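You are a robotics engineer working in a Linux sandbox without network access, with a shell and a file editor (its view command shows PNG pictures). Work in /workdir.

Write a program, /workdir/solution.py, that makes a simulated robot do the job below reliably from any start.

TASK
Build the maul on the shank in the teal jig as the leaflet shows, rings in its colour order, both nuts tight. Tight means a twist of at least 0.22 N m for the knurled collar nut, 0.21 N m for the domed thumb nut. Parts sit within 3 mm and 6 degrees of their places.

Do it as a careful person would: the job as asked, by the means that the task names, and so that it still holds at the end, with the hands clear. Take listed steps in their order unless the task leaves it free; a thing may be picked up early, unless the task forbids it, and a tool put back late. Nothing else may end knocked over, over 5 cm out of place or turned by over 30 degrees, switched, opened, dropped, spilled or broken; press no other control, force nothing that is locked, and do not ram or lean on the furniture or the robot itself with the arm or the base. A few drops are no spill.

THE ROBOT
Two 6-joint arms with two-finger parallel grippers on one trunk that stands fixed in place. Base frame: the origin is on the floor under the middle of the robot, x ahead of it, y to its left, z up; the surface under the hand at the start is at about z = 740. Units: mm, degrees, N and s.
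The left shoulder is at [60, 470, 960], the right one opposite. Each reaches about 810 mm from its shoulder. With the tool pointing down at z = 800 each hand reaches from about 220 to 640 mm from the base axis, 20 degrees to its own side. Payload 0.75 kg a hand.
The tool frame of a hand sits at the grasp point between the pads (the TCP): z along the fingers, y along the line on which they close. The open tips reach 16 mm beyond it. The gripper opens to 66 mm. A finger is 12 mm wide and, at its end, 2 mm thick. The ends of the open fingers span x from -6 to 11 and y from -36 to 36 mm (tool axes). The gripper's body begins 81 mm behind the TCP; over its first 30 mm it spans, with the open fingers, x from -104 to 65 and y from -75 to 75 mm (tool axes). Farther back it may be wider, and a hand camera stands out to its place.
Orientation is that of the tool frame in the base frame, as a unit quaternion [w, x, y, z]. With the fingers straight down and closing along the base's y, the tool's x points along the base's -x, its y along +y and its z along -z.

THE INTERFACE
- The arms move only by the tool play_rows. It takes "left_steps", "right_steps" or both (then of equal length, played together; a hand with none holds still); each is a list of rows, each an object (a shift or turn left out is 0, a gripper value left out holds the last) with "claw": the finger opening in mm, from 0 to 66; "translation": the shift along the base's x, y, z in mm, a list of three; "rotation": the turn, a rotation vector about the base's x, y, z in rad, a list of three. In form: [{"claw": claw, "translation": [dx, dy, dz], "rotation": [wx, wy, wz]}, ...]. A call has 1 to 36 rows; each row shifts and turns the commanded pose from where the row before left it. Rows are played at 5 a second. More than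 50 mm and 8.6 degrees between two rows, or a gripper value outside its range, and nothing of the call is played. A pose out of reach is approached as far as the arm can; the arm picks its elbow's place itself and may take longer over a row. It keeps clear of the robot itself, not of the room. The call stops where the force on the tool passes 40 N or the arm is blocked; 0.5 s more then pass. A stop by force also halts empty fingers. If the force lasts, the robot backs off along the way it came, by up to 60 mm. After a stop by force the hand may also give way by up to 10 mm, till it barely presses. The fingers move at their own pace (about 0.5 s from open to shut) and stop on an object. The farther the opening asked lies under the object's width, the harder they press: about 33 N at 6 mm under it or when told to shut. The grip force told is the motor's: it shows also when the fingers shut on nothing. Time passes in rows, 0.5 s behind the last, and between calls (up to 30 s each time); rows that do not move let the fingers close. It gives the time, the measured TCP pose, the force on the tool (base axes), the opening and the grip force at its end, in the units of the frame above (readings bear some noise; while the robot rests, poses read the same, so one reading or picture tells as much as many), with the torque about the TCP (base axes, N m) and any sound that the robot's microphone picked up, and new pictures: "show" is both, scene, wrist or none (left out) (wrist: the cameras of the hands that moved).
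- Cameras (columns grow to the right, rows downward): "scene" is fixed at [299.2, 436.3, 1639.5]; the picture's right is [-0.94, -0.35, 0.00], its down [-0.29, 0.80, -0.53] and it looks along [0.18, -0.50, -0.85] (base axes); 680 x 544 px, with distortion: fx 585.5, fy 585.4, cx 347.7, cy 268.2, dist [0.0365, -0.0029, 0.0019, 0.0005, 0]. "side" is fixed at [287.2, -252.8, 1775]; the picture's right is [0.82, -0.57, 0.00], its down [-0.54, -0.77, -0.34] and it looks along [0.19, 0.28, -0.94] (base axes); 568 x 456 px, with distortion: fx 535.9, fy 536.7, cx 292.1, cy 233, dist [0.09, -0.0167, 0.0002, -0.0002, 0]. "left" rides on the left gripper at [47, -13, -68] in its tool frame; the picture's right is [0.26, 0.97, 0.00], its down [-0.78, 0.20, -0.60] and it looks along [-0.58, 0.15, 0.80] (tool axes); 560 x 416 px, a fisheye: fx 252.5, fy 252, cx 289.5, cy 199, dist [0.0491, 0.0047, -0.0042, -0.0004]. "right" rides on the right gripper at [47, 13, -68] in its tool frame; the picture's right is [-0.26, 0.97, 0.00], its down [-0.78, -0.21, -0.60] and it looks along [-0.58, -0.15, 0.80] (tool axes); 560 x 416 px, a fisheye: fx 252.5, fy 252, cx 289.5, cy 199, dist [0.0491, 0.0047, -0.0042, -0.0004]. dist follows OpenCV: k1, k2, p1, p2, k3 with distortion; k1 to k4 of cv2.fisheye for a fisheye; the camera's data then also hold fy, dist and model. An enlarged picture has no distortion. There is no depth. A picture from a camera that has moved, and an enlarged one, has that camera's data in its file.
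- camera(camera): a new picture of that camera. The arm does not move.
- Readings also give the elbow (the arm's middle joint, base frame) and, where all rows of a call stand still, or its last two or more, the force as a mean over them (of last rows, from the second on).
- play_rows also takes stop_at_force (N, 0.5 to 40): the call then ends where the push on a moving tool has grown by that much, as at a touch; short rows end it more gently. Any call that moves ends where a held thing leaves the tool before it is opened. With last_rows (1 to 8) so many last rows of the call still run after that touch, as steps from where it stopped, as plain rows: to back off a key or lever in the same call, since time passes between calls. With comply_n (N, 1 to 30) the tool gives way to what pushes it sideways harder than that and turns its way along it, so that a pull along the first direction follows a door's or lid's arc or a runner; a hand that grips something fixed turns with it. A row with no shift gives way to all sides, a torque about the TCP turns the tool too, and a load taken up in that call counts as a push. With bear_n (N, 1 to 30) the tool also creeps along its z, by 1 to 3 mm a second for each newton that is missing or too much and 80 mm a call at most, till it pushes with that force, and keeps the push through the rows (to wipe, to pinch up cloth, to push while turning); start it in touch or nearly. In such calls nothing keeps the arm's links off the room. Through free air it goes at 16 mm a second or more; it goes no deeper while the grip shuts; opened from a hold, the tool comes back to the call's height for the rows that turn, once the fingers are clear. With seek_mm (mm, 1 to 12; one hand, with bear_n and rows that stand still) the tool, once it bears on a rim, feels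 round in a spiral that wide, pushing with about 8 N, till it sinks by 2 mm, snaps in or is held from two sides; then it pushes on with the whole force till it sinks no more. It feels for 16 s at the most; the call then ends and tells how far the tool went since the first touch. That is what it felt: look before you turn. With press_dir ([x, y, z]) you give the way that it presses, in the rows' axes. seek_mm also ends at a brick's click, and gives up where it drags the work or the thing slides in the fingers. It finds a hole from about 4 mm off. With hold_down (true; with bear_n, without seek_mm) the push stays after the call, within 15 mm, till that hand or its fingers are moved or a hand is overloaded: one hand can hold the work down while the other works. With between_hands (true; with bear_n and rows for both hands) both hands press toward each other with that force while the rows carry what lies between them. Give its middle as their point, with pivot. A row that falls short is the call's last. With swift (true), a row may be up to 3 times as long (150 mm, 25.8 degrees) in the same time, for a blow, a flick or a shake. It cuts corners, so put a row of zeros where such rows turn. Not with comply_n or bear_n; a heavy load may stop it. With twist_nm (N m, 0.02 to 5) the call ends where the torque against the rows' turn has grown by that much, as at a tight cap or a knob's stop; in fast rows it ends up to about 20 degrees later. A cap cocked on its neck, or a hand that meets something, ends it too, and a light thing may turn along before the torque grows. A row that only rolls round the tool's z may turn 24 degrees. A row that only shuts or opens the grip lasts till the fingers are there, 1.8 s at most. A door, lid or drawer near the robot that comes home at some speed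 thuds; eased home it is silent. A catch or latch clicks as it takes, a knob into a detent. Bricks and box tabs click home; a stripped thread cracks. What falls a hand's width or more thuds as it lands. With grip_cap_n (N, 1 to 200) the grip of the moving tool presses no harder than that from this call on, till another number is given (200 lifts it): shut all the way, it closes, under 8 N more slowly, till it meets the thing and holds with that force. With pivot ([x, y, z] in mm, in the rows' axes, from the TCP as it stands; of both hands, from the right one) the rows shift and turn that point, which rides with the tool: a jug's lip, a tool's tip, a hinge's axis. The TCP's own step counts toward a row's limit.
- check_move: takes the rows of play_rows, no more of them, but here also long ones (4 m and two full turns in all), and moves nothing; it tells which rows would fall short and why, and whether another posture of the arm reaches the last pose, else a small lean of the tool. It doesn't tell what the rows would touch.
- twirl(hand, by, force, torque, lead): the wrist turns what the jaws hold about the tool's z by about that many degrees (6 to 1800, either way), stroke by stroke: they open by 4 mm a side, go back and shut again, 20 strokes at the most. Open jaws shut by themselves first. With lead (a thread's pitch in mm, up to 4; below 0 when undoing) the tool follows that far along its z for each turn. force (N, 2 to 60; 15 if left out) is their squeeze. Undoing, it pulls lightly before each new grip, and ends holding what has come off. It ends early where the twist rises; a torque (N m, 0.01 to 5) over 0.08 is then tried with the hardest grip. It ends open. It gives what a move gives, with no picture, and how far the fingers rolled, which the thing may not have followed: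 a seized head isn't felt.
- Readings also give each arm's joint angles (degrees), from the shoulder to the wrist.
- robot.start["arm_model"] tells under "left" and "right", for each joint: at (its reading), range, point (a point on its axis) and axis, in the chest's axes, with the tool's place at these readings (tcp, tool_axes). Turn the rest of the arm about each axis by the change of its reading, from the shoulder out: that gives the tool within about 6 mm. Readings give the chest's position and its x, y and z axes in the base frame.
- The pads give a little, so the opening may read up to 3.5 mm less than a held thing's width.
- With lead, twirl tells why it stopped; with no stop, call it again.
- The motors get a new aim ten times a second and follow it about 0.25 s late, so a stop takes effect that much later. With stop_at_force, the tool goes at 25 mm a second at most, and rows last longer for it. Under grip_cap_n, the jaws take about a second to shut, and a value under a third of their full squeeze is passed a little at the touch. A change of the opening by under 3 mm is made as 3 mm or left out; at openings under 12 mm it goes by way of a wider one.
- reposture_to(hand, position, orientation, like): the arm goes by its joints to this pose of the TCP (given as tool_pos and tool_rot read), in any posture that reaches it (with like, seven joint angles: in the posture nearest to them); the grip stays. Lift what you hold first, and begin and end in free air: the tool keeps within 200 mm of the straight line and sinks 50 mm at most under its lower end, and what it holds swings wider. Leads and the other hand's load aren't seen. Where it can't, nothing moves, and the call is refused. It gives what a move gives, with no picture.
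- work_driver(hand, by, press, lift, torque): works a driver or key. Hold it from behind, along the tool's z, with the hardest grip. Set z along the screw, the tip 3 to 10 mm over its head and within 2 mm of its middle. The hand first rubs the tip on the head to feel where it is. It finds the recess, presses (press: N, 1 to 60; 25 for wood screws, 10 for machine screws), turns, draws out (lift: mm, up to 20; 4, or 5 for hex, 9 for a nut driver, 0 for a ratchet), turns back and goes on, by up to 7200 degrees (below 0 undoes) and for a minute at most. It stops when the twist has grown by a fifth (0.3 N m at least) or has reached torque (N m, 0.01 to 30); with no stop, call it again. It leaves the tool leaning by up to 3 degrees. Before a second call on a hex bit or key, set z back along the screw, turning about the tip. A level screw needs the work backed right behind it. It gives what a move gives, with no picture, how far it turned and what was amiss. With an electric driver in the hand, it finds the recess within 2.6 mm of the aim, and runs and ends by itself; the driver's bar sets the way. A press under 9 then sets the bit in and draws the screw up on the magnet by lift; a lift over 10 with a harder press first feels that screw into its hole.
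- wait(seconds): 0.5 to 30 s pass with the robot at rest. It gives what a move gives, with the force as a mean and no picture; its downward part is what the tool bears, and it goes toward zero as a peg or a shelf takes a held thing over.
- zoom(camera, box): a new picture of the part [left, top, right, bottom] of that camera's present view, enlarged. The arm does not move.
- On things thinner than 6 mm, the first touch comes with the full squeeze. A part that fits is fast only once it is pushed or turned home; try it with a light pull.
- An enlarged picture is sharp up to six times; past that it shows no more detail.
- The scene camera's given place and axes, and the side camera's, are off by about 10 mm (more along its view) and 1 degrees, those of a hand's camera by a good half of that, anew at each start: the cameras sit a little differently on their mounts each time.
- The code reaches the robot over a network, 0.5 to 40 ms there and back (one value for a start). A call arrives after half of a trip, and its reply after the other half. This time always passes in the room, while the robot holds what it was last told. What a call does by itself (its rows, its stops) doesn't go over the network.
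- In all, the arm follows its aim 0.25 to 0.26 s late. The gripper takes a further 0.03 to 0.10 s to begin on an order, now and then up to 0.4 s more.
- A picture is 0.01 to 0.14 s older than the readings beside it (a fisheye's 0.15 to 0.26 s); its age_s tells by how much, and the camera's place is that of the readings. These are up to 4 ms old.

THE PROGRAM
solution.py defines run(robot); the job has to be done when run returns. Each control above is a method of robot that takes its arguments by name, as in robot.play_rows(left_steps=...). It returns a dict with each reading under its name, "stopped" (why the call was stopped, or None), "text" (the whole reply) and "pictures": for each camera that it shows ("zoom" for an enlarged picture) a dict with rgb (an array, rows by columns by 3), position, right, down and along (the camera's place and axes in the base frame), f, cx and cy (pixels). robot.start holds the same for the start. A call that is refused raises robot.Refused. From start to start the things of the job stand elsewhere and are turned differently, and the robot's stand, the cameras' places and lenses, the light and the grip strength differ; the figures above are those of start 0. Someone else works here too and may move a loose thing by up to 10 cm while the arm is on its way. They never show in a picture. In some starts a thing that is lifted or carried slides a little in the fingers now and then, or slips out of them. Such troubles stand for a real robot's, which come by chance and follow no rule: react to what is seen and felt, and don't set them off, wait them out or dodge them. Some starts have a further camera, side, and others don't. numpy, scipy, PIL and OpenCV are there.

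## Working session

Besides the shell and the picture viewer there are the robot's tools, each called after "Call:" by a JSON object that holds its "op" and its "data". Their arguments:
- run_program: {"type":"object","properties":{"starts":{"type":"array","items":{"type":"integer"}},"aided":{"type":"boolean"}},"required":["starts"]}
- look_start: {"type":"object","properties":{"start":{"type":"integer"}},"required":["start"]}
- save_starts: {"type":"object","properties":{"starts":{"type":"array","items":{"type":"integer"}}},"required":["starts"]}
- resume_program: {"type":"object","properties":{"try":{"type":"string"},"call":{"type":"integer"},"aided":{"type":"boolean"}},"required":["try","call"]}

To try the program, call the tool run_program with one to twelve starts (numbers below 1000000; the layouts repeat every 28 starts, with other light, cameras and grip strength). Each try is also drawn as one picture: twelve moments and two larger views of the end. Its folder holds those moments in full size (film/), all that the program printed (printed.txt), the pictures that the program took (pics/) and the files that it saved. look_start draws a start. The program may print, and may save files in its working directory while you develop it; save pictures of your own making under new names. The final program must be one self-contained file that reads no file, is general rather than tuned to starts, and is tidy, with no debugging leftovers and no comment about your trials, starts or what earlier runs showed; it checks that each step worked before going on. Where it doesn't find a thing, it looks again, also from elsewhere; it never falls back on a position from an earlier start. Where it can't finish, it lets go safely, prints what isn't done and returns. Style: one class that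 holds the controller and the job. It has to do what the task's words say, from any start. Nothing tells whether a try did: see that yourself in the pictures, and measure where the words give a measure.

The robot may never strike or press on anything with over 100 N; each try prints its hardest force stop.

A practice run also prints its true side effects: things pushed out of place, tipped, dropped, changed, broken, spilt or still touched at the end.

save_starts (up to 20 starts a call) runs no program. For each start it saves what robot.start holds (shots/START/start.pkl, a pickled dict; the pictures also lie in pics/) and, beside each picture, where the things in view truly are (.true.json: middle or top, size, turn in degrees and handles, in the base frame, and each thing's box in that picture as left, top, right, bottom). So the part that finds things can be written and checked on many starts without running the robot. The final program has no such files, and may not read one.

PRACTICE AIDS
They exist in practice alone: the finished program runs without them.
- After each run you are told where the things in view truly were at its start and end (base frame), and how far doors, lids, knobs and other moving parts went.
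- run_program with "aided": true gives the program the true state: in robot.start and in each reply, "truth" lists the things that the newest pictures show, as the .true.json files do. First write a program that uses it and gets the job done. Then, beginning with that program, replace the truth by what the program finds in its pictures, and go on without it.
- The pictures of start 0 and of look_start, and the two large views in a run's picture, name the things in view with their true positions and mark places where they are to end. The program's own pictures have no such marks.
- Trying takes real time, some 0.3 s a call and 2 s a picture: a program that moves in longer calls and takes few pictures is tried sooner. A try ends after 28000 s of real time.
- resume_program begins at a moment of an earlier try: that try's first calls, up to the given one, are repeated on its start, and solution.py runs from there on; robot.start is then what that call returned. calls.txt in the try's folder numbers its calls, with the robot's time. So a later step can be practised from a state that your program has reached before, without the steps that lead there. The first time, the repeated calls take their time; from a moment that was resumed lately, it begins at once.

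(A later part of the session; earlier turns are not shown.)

```bash
cd /workdir; ls; wc -l src/*.py dev/*.py; cat dev/mk; cat dev/wrap.py dev/full.py
```

```text
dev
pics
runs
shots
solution.py
src
src_old1
start0
    78 src/a_head.py
   163 src/b_kin.py
   153 src/c_vis.py
   187 src/d_parts.py
   137 src/e_ctl.py
   358 src/f_job.py
    27 dev/a1.py
     8 dev/a10.py
    13 dev/a2.py
    11 dev/a3.py
    54 dev/a4.py
    31 dev/a5.py
    13 dev/a6.py
    47 dev/a7.py
    21 dev/a8.py
    13 dev/a9.py
    18 dev/b1.py
    11 dev/b10.py
     4 dev/b2.py
    46 dev/b3.py
    34 dev/b4.py
    31 dev/b5.py
    30 dev/b6.py
    24 dev/b7.py
    32 dev/b8.py
    20 dev/b9.py
    40 dev/base.py
    31 dev/base2.py
    16 dev/e1.py
    13 dev/e10.py
    24 dev/e11.py
    22 dev/e2.py
    21 dev/e3.py
    43 dev/e4.py
    39 dev/e5.py
    18 dev/e6.py
    29 dev/e7.py
    33 dev/e8.py
    43 dev/e9.py
     8 dev/ed.py
     5 dev/full.py
    38 dev/kin.py
    23 dev/lib.py
    14 dev/mont.py
    13 dev/moves.py
     9 dev/plot.py
    14 dev/summ.py
    15 dev/t_kin.py
    46 dev/vis.py
    42 dev/wrap.py
  2163 total
#!/bin/bash
cd /workdir; cat src/[a-y]_*.py dev/wrap.py dev/$1.py > solution.py; python3 -c "import solution"; date


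# ================= development harness =================
import pickle, time, copy, traceback, os
np.set_printoptions(precision=2, suppress=True, linewidth=200)
def _fmt(v):
    if isinstance(v,(float,np.floating)): return f'{v:.2f}'
    if isinstance(v,(list,tuple,np.ndarray)):
        try: return '['+' '.join(f'{x:.2f}' for x in np.ravel(v))+']'
        except Exception: pass
    return str(v)
class Dev(MaulBuilder):
    count=0
    def trace(self,tag,views=None,profile=None,part=None,**values):
        line=f"{self.reply['time']:.0f} {tag} "+' '.join(f'{k}={_fmt(v)}' for k,v in values.items())
        if part is not None: line+=f' score={part.score:.2f} share={part.share:.2f} tilt={_fmt(np.degrees(part.axis[:2]))}'
        for v in views or []:
            im=np.ascontiguousarray(v.rgb[...,::-1])
            if part is not None:
                for u in project(v,seen_outline(v,profile,part.base,part.axis)[0]): cv2.circle(im,tuple(int(x) for x in u*16),12,(255,0,255),-1,cv2.LINE_AA,4)
            cv2.imwrite(f't{self.count:03}_{tag}.jpg',im[::-1,::-1]); line+=f' #{self.count}'; self.count+=1
        with open('trace.txt','a') as f: f.write(line.replace('.00','')+'\n')
    def nut_state(self,a):
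        r=self.reply; t=[t['centre']+[t['yaw']] for t in r.get('truth',[]) if 'nut' in t['name'] and t['centre'][2]>self.top or t['name']=='maul shank']
        return dict(w=a.opening,ff=r[a.side+'_finger_force'],T=r[a.side+'_torque'],truth=t)
    def absent(self,view,seat):
        return fit_part([view], RING, best_place([view], RING, seat, (4, 4, 3)), 2, 0.02, seat).score
    def note(self,reply):
        MaulBuilder.note(self,reply)
        if 'truth' in reply:
            with open('truth.txt','a') as f: f.write(repr((reply['time'],[(t['name'],t['centre'],t['yaw'],t['tilt']) for t in reply['truth'] if 'centre' in t]))+'\n')
        odd=[l for l in reply.get('text','').split('\n') if not l.startswith(('time','left_','right_','chest','left joints','right joints'))]
        if (odd or reply.get('stopped')) and reply['time']>0: self.trace('ODD',text=' | '.join(odd)[:400])
    def save(self,name,**extra):
        arms=[copy.copy(a) for a in self.arms]
        for a in arms: a.sightings=[]
        st={k:v for k,v in self.__dict__.items() if k not in('robot','reply','arms')}
        pickle.dump(dict(arms=arms,state=st,extra=extra),open(name+'.pkl','wb')); self.trace('saved '+name,time=self.reply['time'])
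    def load(self,path):
        d=pickle.load(open(path,'rb')); self.arms=d['arms']; self.__dict__.update(d['state']); self.note(self.robot.start); return d['extra']
def resumed(robot,path):
    b=Dev.__new__(Dev); b.robot=robot; return b,b.load(path)
def run(robot):
    b=Dev(robot)
    try: b.build(); print('DONE')
    except Exception as e:
        print('FAILED',repr(e)); b.trace('CRASH',tb=traceback.format_exc())
```

```bash
cd /workdir; cat src/a_head.py src/b_kin.py src/c_vis.py src/d_parts.py
```

```text
"""Builds the leather-handled maul on the shank in the teal jig.

Neither arm gets over the shank with the tool straight down, so all parts are carried in a leaning
hand and the nuts are turned in strokes about the shank. The arms and hand cameras are calibrated
on the things on the table, and each part is measured against the shank before it is threaded.
Lengths are in mm; angles are in rad unless a name or comment says degrees.
"""
from types import SimpleNamespace as Record

import cv2
import numpy as np
from scipy.ndimage import maximum_filter
from scipy.optimize import least_squares
from scipy.spatial import ConvexHull
from scipy.spatial.transform import Rotation

UP = np.array([0.0, 0.0, 1.0])
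TABLE_Z = 740.0
BOARD_Z = 746.0
JIG_Z = 764.0
SEAT_Z = 765.0
TIP_Z = 958.0

# The arms: the six joints in use, their sag and friction in degrees (fixed, and per N m of load).
JOINTS = [0, 1, 3, 4, 5, 6]
SAG_PER_LOAD = np.radians([0, 0.15, 0.15, 0, 0.15, 0])
DRAG_PER_LOAD = np.radians([0, 0.10, 0.14, 0, 0, 0])
DRAG = np.radians([0.1, 0, 0, 0, 0.15, 0.2])
# How far off the six joints, the flex of three of them and the turn of the hand camera may be.
ERROR_SPREAD = np.radians([0.3, 1.2, 1.5, 3, 2.5, 2.5, 0.12, 0.12, 0.3, 0.35, 0.35, 0.35])

# A finger in the tool frame, with y counted outward from its pad.
FINGER_EDGES = [((-0.9, 0, 16), (-17.1, 4.4, -30), 14), ((-0.9, 0, 16), (8.8, 0, 16), 8),
                ((8.8, 2.5, 16), (15.0, 14.6, -14), 12)]
FINGER_HULL = np.array([(x, y, 16) for x in (-1, 9) for y in (0, 2.5)] + [(x, y, -70) for x in (-31, 27) for y in (8, 37)])
PAD = np.array([3.5, 0.0, 9.0])
PAD_OVER_TIP = 8.6


def disc(radius, height, bore, chamfer=0.8):
    """The profile of a turned part with a bore: (radius, height) corners from its underside round to its top."""
    return np.array([(0, 0), (radius - chamfer, 0), (radius, chamfer), (radius, height - chamfer),
                     (radius - chamfer, height), (bore + chamfer, height), (bore, height - chamfer)])


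def kind(profile, colour, shine=0.15, rest=0.0, grip=0.0, pitch=0.0, travel=0.0, twist=0.0):
    """A sort of part: its colour against the table's (red, blue, light), how much its light varies,
    how high above the board it rests and how high above its base the pads take it.
    A nut also has a pitch, the travel of its thread and the twist in N m at which it is tight."""
    return Record(profile=profile, radius=profile[:, 0].max(), height=profile[:, 1].max(), colour=np.array(colour),
                  spread=np.array([0.1, 0.08 + 0.2 * abs(colour[1]), shine]), rest=rest, grip=grip,
                  pitch=pitch, travel=travel, twist=twist)


SHANK = np.array([(8, 0), (8, 75), (5, 81), (5, 191), (3.5, 193), (0, 193)])
RING = disc(17, 10, 5.3, chamfer=0.7)
DOME = np.array([(0, 0), (13.3, 0), (14.2, 0.8), (14.2, 13.4), (12.6, 14.4), (10.6, 17.8), (5.5, 20), (0, 20.3)])
KINDS = {
    "head": kind(disc(26, 60, 8.3, chamfer=1.5), (0.2, 0.08, 0.65), shine=0.2, grip=52),
    "washer": kind(disc(23, 6, 8.3), (0.2, 0.13, 0.1), shine=0.3, rest=8, grip=5),
    "collar nut": kind(disc(18.1, 16, 8.3), (0.4, -0.68, 0.2), shine=0.4, grip=12, pitch=2, travel=12, twist=0.22),
    "black ring": kind(RING, (0.25, 0.14, -0.66)),
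    "red ring": kind(RING, (0.92, 0.06, -0.55)),
    "brown ring": kind(RING, (0.55, -0.12, -0.36)),
    "beige ring": kind(RING, (0.36, -0.14, 0.3)),
    "blue ring": kind(RING, (-0.02, 0.49, -0.22)),
    "green ring": kind(RING, (-0.06, -0.1, -0.15)),
    "pommel": kind(disc(18, 9, 5.3), (0.2, 0.13, 0.45), shine=0.3),
    "thumb nut": kind(DOME, (0.4, -0.62, 0.0), shine=0.3, grip=11, pitch=1.5, travel=9, twist=0.21),
}
TEAL = np.array([-0.08, 0.28, -0.35])

# The leaflet's order, from the jig up.
LEAFLET = ["head", "washer", "collar nut", "black ring", "red ring", "brown ring", "beige ring", "brown ring",
           "beige ring", "brown ring", "red ring", "black ring", "pommel", "thumb nut"]

# Spots that cover the table in front of an arm: distance from its shoulder, and degrees toward the other arm.
SCAN = [(520, 28), (600, 45), (550, 0), (420, 70), (660, 20), (330, 35), (450, -30), (620, 70)]


# ---------------------------------------------------------------- kinematics

def unit(vector):
    return vector / (np.linalg.norm(vector, axis=-1, keepdims=True) + 1e-12)


def turn(rotvec):
    """The matrix of a rotation vector."""
    return cv2.Rodrigues(np.asarray(rotvec, float))[0]


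def level(heading):
    """The level direction with this heading."""
    return np.array([np.cos(heading), np.sin(heading), 0.0])


def heading_of(vector):
    return np.arctan2(vector[1], vector[0])


def at_height(point, z):
    return np.array([point[0], point[1], z], float)


def leaning(degrees, point=(0, 0, 0)):
    """A hold: a point of the tool frame, and the direction in it that is to point up."""
    lean = np.radians(degrees)
    return Record(point=np.array(point, float), up=np.array([-np.sin(lean), 0, -np.cos(lean)]))


def make_arm(start, side):
    model, picture = start["arm_model"][side], start["pictures"][side]
    chest = np.array(start["chest position"])
    arm = Record(side=side, picture=picture, zero=np.radians(model["at"])[JOINTS], limits=np.radians(model["range"])[JOINTS],
                 points=np.array(model["point"])[JOINTS] + chest, axes=unit(np.array(model["axis"])[JOINTS]),
                 tcp=np.array(model["tcp"]) + chest,
                 tool=Rotation.from_matrix(np.transpose(model["tool_axes"])).as_matrix(),
                 errors=np.zeros(12), offset=np.zeros(6), flex=np.zeros(6), trend=np.zeros(6), trim=np.zeros((2, 6)),
                 sightings=[], things=[], aim=None, load=None, opening=66.0)
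    arm.q, arm.shoulder = arm.zero.copy(), arm.points[1]
    arm.eye = arm.tool.T @ (picture["position"] - arm.tcp)
    arm.eye_axes = arm.tool.T @ camera_axes(picture)
    return arm


def chain(arm, q):
    """The tool's place and axes at these joint angles, and each joint's place and axis."""
    rotation, shift = np.eye(3), np.zeros(3)
    points, axes = np.empty((6, 3)), np.empty((6, 3))
    for i in range(6):
        points[i], axes[i] = rotation @ arm.points[i] + shift, rotation @ arm.axes[i]
        rotation = rotation @ turn(arm.axes[i] * (q[i] - arm.zero[i]))
        shift = points[i] - rotation @ arm.points[i]
    return rotation @ arm.tcp + shift, rotation @ arm.tool, points, axes


def joint_loads(arm, q):
    """Roughly what the arm's own weight puts on each joint, in N m."""
    _, tool, points, axes = chain(arm, q)
    centres = np.vstack([(points[1:-1] + points[2:]) / 2, points[5] - 25 * tool[:, 0]])
    weights = np.triu(np.ones((6, 5)), -1) * [8.0, 3.2, 4.0, 1.1, 6.0]
    levers = (weights @ centres - weights.sum(1)[:, None] * points) / 1000
    return axes[:, 1] * levers[:, 0] - axes[:, 0] * levers[:, 1]


def true_chain(arm, q):
    """Like chain, for where the arm really is when its motors read q."""
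    return chain(arm, q + arm.offset + arm.flex * joint_loads(arm, q))


def read_joints(arm, reply):
    """The joint angles of a reply, refined by its finer tool pose."""
    q = np.radians(reply[arm.side + "_joint angles"])[JOINTS]
    tcp, tool, points, axes = chain(arm, q)
    told = Rotation.from_quat(np.roll(reply[arm.side + "_tool_rot"], -1)).as_matrix()
    miss = np.r_[(reply[arm.side + "_tool_pos"] - tcp) / 200, Rotation.from_matrix(told @ tool.T).as_rotvec()]
    jacobian = np.vstack([np.cross(axes, tcp - points).T / 200, axes.T])
    return q + np.linalg.solve(jacobian.T @ jacobian + np.eye(6), jacobian.T @ miss)


def solve(arm, q, hold, target, heading=None, in_plane=False):
    """Joint angles near q that bring a hold upright to a target, or None.

    The turn about the vertical is set by heading, or by an unrolled forearm (in_plane), or left free.
    """
    q = np.array(q, float)
    for _ in range(60):
        tcp, tool, points, axes = true_chain(arm, q)
        place, up = tcp + tool @ hold.point, tool @ hold.up
        miss = np.r_[target - place, -200 * up[:2]]
        jacobian = np.vstack([np.cross(axes, place - points).T, 200 * np.cross(axes, up).T[:2]])
        if heading is not None:
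            miss = np.r_[miss, 200 * np.angle(np.exp(1j * (heading + np.pi / 2 - heading_of(tool[:, 1]))))]
            jacobian = np.vstack([jacobian, 200 * axes[:, 2]])
        elif in_plane:
            miss = np.r_[miss, -200 * q[3]]
            jacobian = np.vstack([jacobian, 200 * np.eye(6)[3]])
        if np.linalg.norm(miss) < 0.02:
            inside = np.all((q > arm.limits[:, 0] + 0.1) & (q < arm.limits[:, 1] - 0.1))
            return q if inside and q[2] > np.radians(30) else None
        step = jacobian.T @ np.linalg.solve(jacobian @ jacobian.T + 4 * np.eye(len(miss)), miss)
        q += step * min(1.0, 0.25 / np.abs(step).max())
    return None


def posture(arm, hold, target, swing=0):
    """Elbow-up joint angles for a hold at a target, swung about it by so many degrees; None if out of reach."""
    outward = heading_of(target - arm.shoulder)
    q = solve(arm, [outward * arm.axes[0, 2], 0.5, 1.5, 0, 0.6, 0], hold, target, in_plane=True)
    for share in (0.25, 0.5, 0.75, 1.0):
        if swing and q is not None:
            q = solve(arm, q, hold, target, outward + share * np.radians(swing))
    return q


def held_at(arm, hold):
    tcp, tool = true_chain(arm, arm.q)[:2]
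    return tcp + tool @ hold.point


def ease(count):
    """Shares of a move for so many rows, with a soft start and end."""
    speeds = np.minimum(np.minimum(np.arange(count) + 0.5, count - np.arange(count) - 0.5), 3.0)
    return np.cumsum(speeds) / speeds.sum()


def straight_path(arm, start, goal, point, speed):
    """Joint angles, row by row, that take a point of the tool along a straight line."""
    ends = [true_chain(arm, q)[:2] for q in (start, goal)]
    first, last = [tcp + tool @ point for tcp, tool in ends]
    count = max(np.linalg.norm(last - first) / (speed / 5), np.abs(goal - start).max() / np.radians(7),
                Rotation.from_matrix(ends[0][1].T @ ends[1][1]).magnitude() / np.radians(5.5))
    path = []
    for share in ease(int(np.ceil(count + min(count, 3))) + 1)[:-1]:
        guess = start + share * (goal - start)
        hold = Record(point=point, up=unit((1 - share) * ends[0][1][2] + share * ends[1][1][2]))
        q = solve(arm, guess, hold, first + share * (last - first))
        path.append(guess if q is None else q)
    return path + [goal]


def swing_path(arm, start, hold, target, swing):
    """Joint angles, row by row, that swing a hold about the vertical at a target; None if out of reach."""
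    tcp, tool = true_chain(arm, start)[:2]
    place, first = tcp + tool @ hold.point, heading_of(np.cross(tool[:, 1], UP))
    angle = heading_of(target - arm.shoulder) + np.radians(swing) - first
    path = [start]
    for share in ease(int(abs(angle) / np.radians(7.5)) + 4):
        path.append(solve(arm, path[-1], hold, place + min(1, 3 * share) * (target - place), first + share * angle))
        if path[-1] is None:
            return None
    return path[1:]


def rows_between(arm, start, goal):
    """Rows from one commanded pose to the next. Their shifts are whole tenths of a mm, as the robot takes them."""
    (first, first_axes), (last, last_axes) = chain(arm, start)[:2], chain(arm, goal)[:2]
    rotation = Rotation.from_matrix(last_axes @ first_axes.T).as_rotvec()
    count = int(max(np.linalg.norm(last - first) / 49.5, np.linalg.norm(rotation) / np.radians(8.5))) + 1
    shifts = np.diff(np.linspace(first, last, count + 1).round(1), axis=0)
    return [{"translation": shift.tolist(), "rotation": (rotation / count).tolist()} for shift in shifts]


# ---------------------------------------------------------------- cameras

def camera_axes(picture):
    return Rotation.from_matrix(np.column_stack([picture["right"], picture["down"], picture["along"]])).as_matrix()


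def make_view(picture):
    lab = cv2.cvtColor(cv2.GaussianBlur(picture["rgb"].astype(np.float32) / 255, (0, 0), 0.8), cv2.COLOR_RGB2Lab)
    green = picture["rgb"][(lab[..., 1] < -4) & (lab[..., 0] > 15)]
    return Record(rgb=picture["rgb"], lab=lab, table=np.log(np.median(green, axis=0) + 4) if len(green) > 99 else np.zeros(3), eye=np.array(picture["position"], float), axes=camera_axes(picture),
                  focal=np.array([picture["f"], picture.get("fy", picture["f"])]),
                  centre=np.array([picture["cx"], picture["cy"]]), model=picture.get("model"),
                  dist=picture.get("dist"), blocks=[], fields={}, arm=None, q=None)


def lens(view, local):
    """Pixels of points in the camera's own axes."""
    k = view.dist
    if view.model == "fisheye":
        radius = np.hypot(local[..., 0], local[..., 1]) + 1e-9
        angle = np.arctan2(radius, local[..., 2])
        a2 = np.minimum(angle ** 2, 2.2)
        flat = local[..., :2] * (angle * (1 + a2 * (k[0] + a2 * (k[1] + a2 * (k[2] + a2 * k[3])))) / radius)[..., None]
    else:
        flat = local[..., :2] / np.maximum(local[..., 2:], 1e-3)
        if view.model:
            r2 = np.minimum((flat ** 2).sum(-1, keepdims=True), 1.5)
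            flat = flat * (1 + r2 * (k[0] + r2 * k[1]))
    return flat * view.focal + view.centre


def project(view, points):
    return lens(view, (points - view.eye) @ view.axes)


def scale_at(view, point):
    """Pixels per mm at a point."""
    return view.focal[0] / np.linalg.norm(point - view.eye)


def sample(image, pixels):
    """Interpolated values of an image at an array of pixels."""
    if not pixels.size:
        return np.zeros(pixels.shape[:-1] + image.shape[2:])
    places = np.clip(pixels, -9, 9999).astype(np.float32).reshape(len(pixels), -1, 2)
    values = cv2.remap(image, places, None, cv2.INTER_LINEAR, borderMode=cv2.BORDER_REPLICATE)
    return values.reshape(pixels.shape[:-1] + image.shape[2:])


def block(view, points):
    """The faces of the hull round some points, in the camera's own axes."""
    return ConvexHull((points - view.eye) @ view.axes).equations


def in_sight(view, points):
    """Which points are inside the picture and not behind one of the view's blocks."""
    local = (points - view.eye) @ view.axes
    pixels = lens(view, local)
    seen = np.all((pixels > 4) & (pixels < np.array(view.rgb.shape[1::-1]) - 5), axis=-1)
    seen &= unit(local)[..., 2] > np.cos(np.radians(58))
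    for faces in view.blocks:
        outside, rate = faces[:, 3] - 0.7, local @ faces[:, :3].T + 1e-12
        seen &= np.where(rate < 0, -outside / rate, 0).max(-1) >= np.where(rate > 0, -outside / rate, 1).min(-1)
    return seen


def edge_field(view, blur):
    """The doubled direction of the picture's edges, near 1 long on clear edges and 0 elsewhere."""
    blur = max(1.0, round(2 * blur) / 2)
    if blur not in view.fields:
        dx, dy = [cv2.Sobel(view.lab, cv2.CV_32F, *order, scale=1 / 8) for order in ((1, 0), (0, 1))]
        xx, xy, yy = (dx * dx).sum(2), (dx * dy).sum(2), (dy * dy).sum(2)
        tensor = np.dstack([xx - yy, 2 * xy, xx + yy]) / np.sqrt(xx + yy + 0.3)[..., None]
        tensor = cv2.GaussianBlur(tensor, (0, 0), 0.7 * blur)
        view.fields[blur] = tensor[..., :2] / (tensor[..., 2:] + 1.5 / np.sqrt(blur))
    return view.fields[blur]


def across(view, points, tangents):
    """Pixels of points on an outline, and the outline's normals in the picture."""
    pixels = project(view, points)
    along = unit(project(view, points + 0.1 * tangents) - pixels)
    return pixels, along[..., ::-1] * [1, -1]


def batches(shifts):
    return np.array_split(shifts, len(shifts) // 500 + 1)


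def edge_scores(view, points, tangents, shifts, blur):
    """How well each point of an outline lies along an edge, for each of its shifts."""
    normals = across(view, points, tangents)[1]
    doubled = np.c_[normals[:, 0] ** 2 - normals[:, 1] ** 2, 2 * normals[:, 0] * normals[:, 1]]
    return np.vstack([(sample(edge_field(view, blur), project(view, points + some[:, None])) * doubled).sum(2)
                      for some in batches(shifts)])


def nearest_edges(view, points, tangents, reach):
    """The edge pixels within reach across an outline, the outline's normals, and a weight for each."""
    pixels, normals = across(view, points, tangents)
    steps = np.arange(-np.ceil(reach) - 1.5, np.ceil(reach) + 1.6, 0.5)
    strips = sample(view.lab, pixels[:, None] + steps[:, None] * normals[:, None])
    slopes, steps = np.linalg.norm(strips[:, 2:] - strips[:, :-2], axis=2), steps[2:-2]
    before, here, after = slopes[:, :-2], slopes[:, 1:-1], slopes[:, 2:]
    peaks = here * ((here >= before) & (here >= after))
    best = np.arange(len(pixels)), np.argmax(np.sqrt(peaks) * np.exp(-0.5 * (steps / reach) ** 2), axis=1)
    bend = np.minimum(before[best] - 2 * here[best] + after[best], -1e-6)
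    found = steps[best[1]] + np.clip(0.25 * (before[best] - after[best]) / bend, -0.5, 0.5)
    return pixels + normals * found[:, None], normals, peaks[best] ** 2 / (peaks[best] ** 2 + 4)


def grid(reaches, step):
    """Shifts that fill a box with these half sizes."""
    axes = [np.arange(-np.floor(reach / step), np.floor(reach / step) + 1) * step for reach in reaches]
    return np.stack(np.meshgrid(*axes, indexing="ij"), -1).reshape(-1, 3)


def finger_outline(opening):
    """Points and tangents along the edges of both fingers, and a point inside the finger for each."""
    points, tangents, insides = [], [], []
    for side in (-1, 1):
        for first, last, count in FINGER_EDGES:
            first, last, inside = (np.array([first, last, (4, 0, 4)]) + [0, opening / 2, 0]) * [1, side, 1]
            points.append(first + (last - first) * np.linspace(0.12, 0.88, count)[:, None])
            tangents.append(np.tile(unit(last - first), (count, 1)))
            insides.append(np.tile(inside, (count, 1)))
    return np.vstack(points), np.vstack(tangents), np.vstack(insides)


def fit_mount(view, opening):
    """Moves a hand camera's view, given in the tool frame, to where the open fingers show it to be."""
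    points, tangents, insides = finger_outline(opening)
    pixels, normals = across(view, points, tangents)
    normals *= np.sign(((pixels - project(view, insides)) * normals).sum(1, keepdims=True))
    shifts, light, contrasts = grid((18, 18, 18), 1.2), np.minimum(view.lab[..., 0], 40), []
    for some in batches(shifts):
        pixels = project(view, points - some[:, None])
        contrasts.extend((sample(light, pixels + 3 * normals) - sample(light, pixels - 3 * normals)).sum(1))
    eye, axes, change = view.eye, view.axes, np.r_[shifts[np.argmax(contrasts)], 0, 0, 0]

    def misses(change, edges, normals, weights):
        view.eye, view.axes = eye + change[:3], turn(np.radians(change[3:])) @ axes
        gaps = ((project(view, points) - edges) * normals).sum(1) * weights
        return np.r_[gaps / 0.3, change[:3] / 8, change[3:] / 0.4]

    view.eye = eye + change[:3]
    for reach in (6, 3, 2):
        found = nearest_edges(view, points, tangents, reach)
        change = least_squares(misses, change, args=found, loss="cauchy", f_scale=reach).x
        left = misses(change, *found)
    return np.median(np.abs(left)) * 0.3


# ---------------------------------------------------------------- turned parts in pictures

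def outline(profile, base, axis, eye):
    """Points and tangents along the edges and the silhouette that a turned part shows to an eye."""
    rise = (eye - base) @ axis
    front = eye - base - rise * axis
    distance = np.linalg.norm(front)
    normals = unit(np.diff(profile, axis=0)[:, ::-1] * [1, -1])
    points, tangents = [], []
    for i, (radius, height) in enumerate(profile):
        angles = np.linspace(0, 2 * np.pi, int(10 * np.sqrt(radius)), endpoint=False)
        faces = normals[max(i - 1, 0):i + 1]
        facing = np.outer(distance * np.cos(angles) - radius, faces[:, 0]) + (rise - height) * faces[:, 1] > 0
        smooth = len(faces) == 2 and faces[0, 0] < 0.99
        angles = angles[facing.any(1) & ~(facing.all(1) & smooth)]
        points.append(np.c_[radius * np.cos(angles), radius * np.sin(angles), height + 0 * angles])
        tangents.append(np.c_[-np.sin(angles), np.cos(angles), 0 * angles])
    for low, high, (outward, upward) in zip(profile, profile[1:], normals):
        cosine = (low[0] - upward * (rise - low[1]) / max(outward, 1e-6)) / distance
        if abs(cosine) < 1:
            count = int(2 * np.sqrt(np.linalg.norm(high - low)))
            for sine in np.sqrt(1 - cosine ** 2) * np.array([-1, 1]):
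                first, last = np.array([low, high])[:, [0, 0, 1]] * [cosine, sine, 1]
                points.append(first + (last - first) * (np.arange(count)[:, None] + 0.5) / count)
                tangents.append(np.tile(unit(last - first), (count, 1)))
    frame = np.array([unit(front), np.cross(axis, unit(front)), axis])
    return base + np.vstack(points) @ frame, np.vstack(tangents) @ frame


def seen_outline(view, profile, base, axis=UP):
    """The part of the outline that is in sight, and its share of the whole."""
    points, tangents = outline(profile, base, axis, view.eye)
    seen = in_sight(view, points)
    return points[seen], tangents[seen], seen.mean()


def match(views, profile, base, shifts, blur, axis=UP):
    """For each shift, how well the part's outline lies on edges that are blurred by so many mm: 0 to 1."""
    total, count = np.zeros(len(shifts)), 0
    for view in views:
        points, tangents, _ = seen_outline(view, profile, base, axis)
        total += edge_scores(view, points, tangents, shifts, blur * scale_at(view, base)).sum(1)
        count += len(points)
    return total / max(count, 25)


def best_place(views, profile, base, reaches, step=1.0, axis=UP):
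    shifts = grid(reaches, step)
    return base + shifts[match(views, profile, base, shifts, step, axis).argmax()]


def soften(misses, scale):
    """Takes the weight off large misses in a least-squares fit."""
    return np.sign(misses) * scale * np.sqrt(np.log1p((misses / scale) ** 2))


def fit_part(views, profile, base, slack, tilt_slack=1e-4, expected=None, axis=UP):
    """Fits a part near base to the views' edges. It is expected to within slack, and upright to within tilt_slack."""
    expected = base if expected is None else expected

    def misses(change):
        rotation = turn([*change[3:], 0])
        gaps = [((project(view, base + change[:3] + (points - base) @ rotation.T) - edges) * normals).sum(1) * weights
                for view, points, edges, normals, weights in marks]
        return np.r_[soften(np.concatenate(gaps), 1) / 2, (base + change[:3] - expected) / slack,
                     np.cross(UP, rotation @ axis)[:2] / tilt_slack]

    for reach in (1.5, 0.8, 0.5):
        marks = []
        for view in views:
            points, tangents, _ = seen_outline(view, profile, base, axis)
            if len(points):
                scale = scale_at(view, points.mean(0))
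                edges, normals, weights = nearest_edges(view, points, tangents, max(1.5, reach * scale))
                weights *= np.clip(2 * edge_scores(view, points, tangents, np.zeros((1, 3)), reach * scale)[0], 0, 1)
                marks.append((view, points, edges, normals, weights / np.hypot(0.35, 0.1 * scale)))
        if not marks:
            return Record(base=base, axis=axis, score=0.0, share=0.0)
        result = least_squares(misses, np.zeros(5), x_scale="jac", ftol=1e-4, max_nfev=15)
        base, axis = base + result.x[:3], turn([*result.x[3:], 0]) @ axis
    return Record(base=base, axis=axis, score=match(views, profile, base, np.zeros((1, 3)), 0.3, axis)[0],
                  share=max(seen_outline(view, profile, base, axis)[2] for view in views),
                  covariance=np.linalg.inv(result.jac.T @ result.jac))


def candidates(view, profile, centre, reach):
    """Places on a level square round centre where the view may show an upright part, the likeliest first."""
    found = []
    for tile in centre + grid((reach + 20, reach + 20, 0), 40):
        if in_sight(view, tile + grid((20, 20, 0), 20)).any():
            shifts = grid((22, 22, 0), 2)
            scores = edge_scores(view, *outline(profile, tile, UP, view.eye), shifts, 1.5 * scale_at(view, tile)).mean(1)
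            peaks = (scores == maximum_filter(scores.reshape(23, 23), 7).ravel()) & (np.abs(shifts).max(1) < 21)
            found += [(scores[i], tile + shifts[i]) for i in np.flatnonzero(peaks & (scores > 0.2))]
    places = []
    for _, place in sorted(found, key=lambda item: -item[0]):
        if all(np.linalg.norm(place - other) > 12 for other in places):
            places.append(place)
    return places


def tint(view, rgb):
    """Colours against that of the table, as logarithms: red over green, blue over green, and green."""
    return (np.log(rgb + 4.0) - view.table) @ np.array([[1, 0, 0], [-1, -1, 1], [0, 1, 0]])


def colour_miss(view, sort, base, axis=UP):
    """How far the colour on top of a part is from that of a sort, in spreads."""
    radius, height = sort.profile[4:6].mean(0)
    spokes = unit(np.cross(axis, [level(a) + [0, 0, 0.01] for a in np.linspace(0, 2 * np.pi, 24, endpoint=False)]))
    points = base + height * axis + radius * spokes
    points = points[in_sight(view, points)]
    if len(points) < 6:
        return np.inf
    return np.linalg.norm((tint(view, np.median(sample(view.rgb, project(view, points)), axis=0)) - sort.colour) / sort.spread)


def detect(view, centre, reach):
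    """The upright parts that a view shows on the table round centre."""
    found, places = [], {}
    for name, sort in KINDS.items():
        if id(sort.profile) not in places:
            places[id(sort.profile)] = candidates(view, sort.profile, at_height(centre, BOARD_Z + sort.rest), reach)
        for place in [p for p in places[id(sort.profile)] if colour_miss(view, sort, p) < 3][:6]:
            part = fit_part([view], sort.profile, place, np.array([20, 20, 6]), tilt_slack=0.06)
            part.name = name
            part.merit = part.score - 0.02 * colour_miss(view, sort, part.base) ** 2
            if part.merit > 0.42 and part.share > 0.7:
                found.append(part)
    parts = []
    for part in sorted(found, key=lambda part: -part.merit):
        if all(np.linalg.norm((part.base - other.base)[:2]) > 24 for other in parts):
            parts.append(part)
    return parts


def teal_spot(view):
    """The middle of the largest teal patch on the table, and how much of its surroundings is teal."""
    x, y = np.meshgrid(np.arange(250, 850, 4.0), np.arange(-600, 600, 4.0))
    points = np.dstack([x, y, np.full_like(x, (TABLE_Z + JIG_Z) / 2)])
    teal = np.linalg.norm((tint(view, sample(view.rgb, project(view, points))) - TEAL) / [0.15, 0.13, 0.7], axis=2) < 1
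    shares = cv2.GaussianBlur((teal & in_sight(view, points)).astype(np.float32), (0, 0), 10)
    return points.reshape(-1, 3)[shares.argmax()], shares.max()


# ---------------------------------------------------------------- calibration

def camera_pose(arm, q):
    """The place and axes of a calibrated arm's hand camera."""
    tcp, tool = true_chain(arm, q)[:2]
    return tcp + tool @ arm.eye, tool @ arm.eye_axes


def sighting(view, part, thing):
    """A fitted part in the camera's own axes, as a measurement of an upright thing."""
    range_error = np.r_[(part.base - view.eye) * 0.025 / scale_at(view, part.base), 0, 0]
    covariance = part.covariance + np.diag([0.5, 0.5, 0.5, 0.004, 0.004]) ** 2 + np.outer(range_error, range_error)
    return Record(q=view.q, thing=thing, base=(part.base - view.eye) @ view.axes, axis=part.axis @ view.axes,
                  weights=np.linalg.inv(np.linalg.cholesky(covariance)))


def calibrate(arm):
    """Fits the arm's joint errors, its camera's turn on the mount and the things' places to its sightings."""
    things = list({id(seen.thing): seen.thing for seen in arm.sightings}.values())
    postures = {id(seen.q): seen.q for seen in arm.sightings}

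    def gap(seen, eye, axes):
        return seen.weights @ np.r_[eye + axes @ seen.base - seen.thing.base, (axes @ seen.axis)[1::-1] * [-1, 1]]

    def misses(values, scale):
        errors = values[:12] * ERROR_SPREAD
        arm.offset, arm.flex[[1, 2, 4]], mount = errors[:6], errors[6:9], turn(errors[9:])
        arm.eye, arm.eye_axes = PAD + mount @ (arm.mount[0] - PAD), mount @ arm.mount[1]
        poses = {key: camera_pose(arm, q) for key, q in postures.items()}
        for thing, place in zip(things, values[12:].reshape(-1, 2)):
            thing.base = at_height(place, thing.base[2])
        gaps = np.array([gap(seen, *poses[id(seen.q)]) for seen in arm.sightings])
        sizes = np.linalg.norm(gaps, axis=1, keepdims=True) + 1e-9
        return np.r_[(gaps * soften(sizes, scale) / sizes).ravel(), values[:12]]

    values = np.concatenate([arm.errors] + [thing.base[:2] for thing in things])
    for scale in (30, 3):
        values = least_squares(misses, values, args=(scale,), x_scale="jac", ftol=1e-4, max_nfev=30).x
    arm.errors = values[:12]
    return np.linalg.norm(misses(values, 1e3)[:-12].reshape(-1, 5), axis=1)
```

```bash
cd /workdir; cat src/e_ctl.py
```

```text
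# ---------------------------------------------------------------- the controller and the job

def require(condition, setback):
    if not condition:
        raise RuntimeError(setback)


class MaulBuilder:
    """A step that doesn't work out raises a RuntimeError; the hands are then cleared and it is tried anew."""

    def __init__(self, robot):
        self.robot = robot
        self.arms = [make_arm(robot.start, side) for side in ("left", "right")]
        self.note(robot.start)
        self.things = []
        self.shank = None
        self.top = SEAT_Z

    # ------------------------------------------------------------ moving

    def note(self, reply):
        self.reply = reply
        for arm in self.arms:
            arm.q = read_joints(arm, reply)
            arm.opening = reply[arm.side + "_grip_width"]

    def other(self, arm):
        return self.arms[arm is self.arms[0]]

    @staticmethod
    def lag(arm, q):
        """By how much the joints rest off their command, given the way that each last moved."""
        loads = joint_loads(arm, q)
        trim = arm.trim[0] * (1 - arm.trend) / 2 + arm.trim[1] * (1 + arm.trend) / 2
        return SAG_PER_LOAD * loads - arm.trend * (DRAG + DRAG_PER_LOAD * np.abs(loads)) + trim

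    def reposture(self, arm, q):
        """Goes to q by the joints, which also makes the arm's command exactly known."""
        arm.trend = np.clip((q - arm.q) / np.radians(0.5), -1, 1)
        aim = q - self.lag(arm, q)
        tcp, tool = chain(arm, aim)[:2]
        self.note(self.robot.reposture_to(hand=arm.side, position=tcp.round(1).tolist(),
                                          orientation=np.roll(Rotation.from_matrix(tool).as_quat(), 1).tolist(),
                                          like=np.insert(np.degrees(aim), 2, 0).tolist()))
        arm.aim = aim

    def play(self, arm, aims, claw=None, **options):
        """Commands these joint angles, row by row. Tells whether it got through without a stop on twist."""
        rows = [row for start, goal in zip([arm.aim] + aims, aims) for row in rows_between(arm, start, goal)]
        if claw is not None:
            rows[0]["claw"] = float(claw)
        for first in range(0, len(rows), 36):
            self.note(self.robot.play_rows(**{arm.side + "_steps": rows[first:first + 36]}, **options))
            if self.reply["stopped"]:
                arm.trend = np.zeros(6)
                arm.aim = arm.q - self.lag(arm, arm.q)
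                require("torque grew" in self.reply["text"], self.reply["stopped"])
                return False
        arm.aim = aims[-1]
        return True

    def follow(self, arm, path, learn=True, rest=0, **options):
        """Moves along joint angles, commanding ahead of the joints' sag and friction."""
        require(path is not None, "a place is out of reach")
        aims, last = [], arm.q
        for q in path:
            arm.trend = np.clip(arm.trend + np.clip((q - last) / np.radians(0.08), -1.2, 1.2), -1, 1)
            aims.append(q - self.lag(arm, q))
            last = q
        played = self.play(arm, aims + aims[-1:] * rest, **options)
        if played and learn:
            miss = np.clip(arm.q - last, -0.01, 0.01) * [1, 1, 1, 0, 1, 0]
            arm.trim = 0.9 * arm.trim + 0.35 * miss * np.array([1 - arm.trend, 1 + arm.trend]) / 2
        return played

    def move(self, arm, q, point=PAD, speed=200, **options):
        self.follow(arm, None if q is None else straight_path(arm, arm.q, q, point, speed), **options)

    def bring(self, arm, hold, target, swing=0, **options):
        """Takes a hold upright along a straight line to a target, and tells by how much it is still off."""
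        self.move(arm, posture(arm, hold, target, swing), hold.point, **options)
        return held_at(arm, hold) - target

    def swing(self, arm, hold, centre, degrees, **options):
        return self.follow(arm, swing_path(arm, arm.q, hold, centre, degrees), learn=False, **options)

    def shut(self, arm, sort, force=200):
        self.play(arm, [arm.aim] * 2, claw=0, grip_cap_n=force)
        self.check_grip(arm, sort)

    @staticmethod
    def check_grip(arm, sort):
        require(-5 < arm.opening - 2 * sort.radius < 2, "the part isn't between the fingers")

    def open(self, arm, opening):
        """Opens the fingers, and renews the command, which letting go of something fixed may shift."""
        self.play(arm, [arm.aim] * 2, claw=min(66, opening))
        arm.load = None
        self.reposture(arm, arm.q)

    # ------------------------------------------------------------ looking

    def hand_view(self, arm, picture):
        view = make_view(picture)
        view.arm, view.q = arm, arm.q
        view.eye, view.axes = camera_pose(arm, arm.q)
        for hand in self.arms:
            tcp, tool = true_chain(hand, hand.q)[:2]
            finger = FINGER_HULL + [0, hand.opening / 2, 0]
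            view.blocks += [block(view, tcp + finger * [1, side, 1] @ tool.T) for side in (-1, 1)]
        return view

    def look(self, arm):
        view = self.hand_view(arm, self.robot.camera(camera=arm.side)["pictures"][arm.side])
        arm.table = view.table
        return view

    def look_closely(self, arm, base, sort, below=0):
        """An enlarged view of a hand's camera on a part, and on so many mm below it."""
        point, radius = base + (sort.height - below) / 2 * UP, np.hypot(sort.radius, (sort.height + below) / 2) + 12
        wide = self.hand_view(arm, arm.picture)
        half = np.clip(radius * scale_at(wide, point), 45, 200)
        centre = np.clip(project(wide, point), half, np.array(wide.rgb.shape[1::-1]) - half)
        box = [int(v) for v in np.r_[centre - half, centre + half]]
        view = self.hand_view(arm, self.robot.zoom(camera=arm.side, box=box)["pictures"]["zoom"])
        view.table = arm.table
        return view

    def look_at(self, arm, point, distance, lean, swing=0):
        """Views a point past the fingertips, with the hand leaning and swung by so many degrees; None if out of reach."""
        q = posture(arm, leaning(lean, arm.eye + distance * np.array([-0.31, 0.0, 0.95])), point, swing)
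        if q is None:
            return None
        self.move(arm, q, rest=1)
        return self.look(arm)
```

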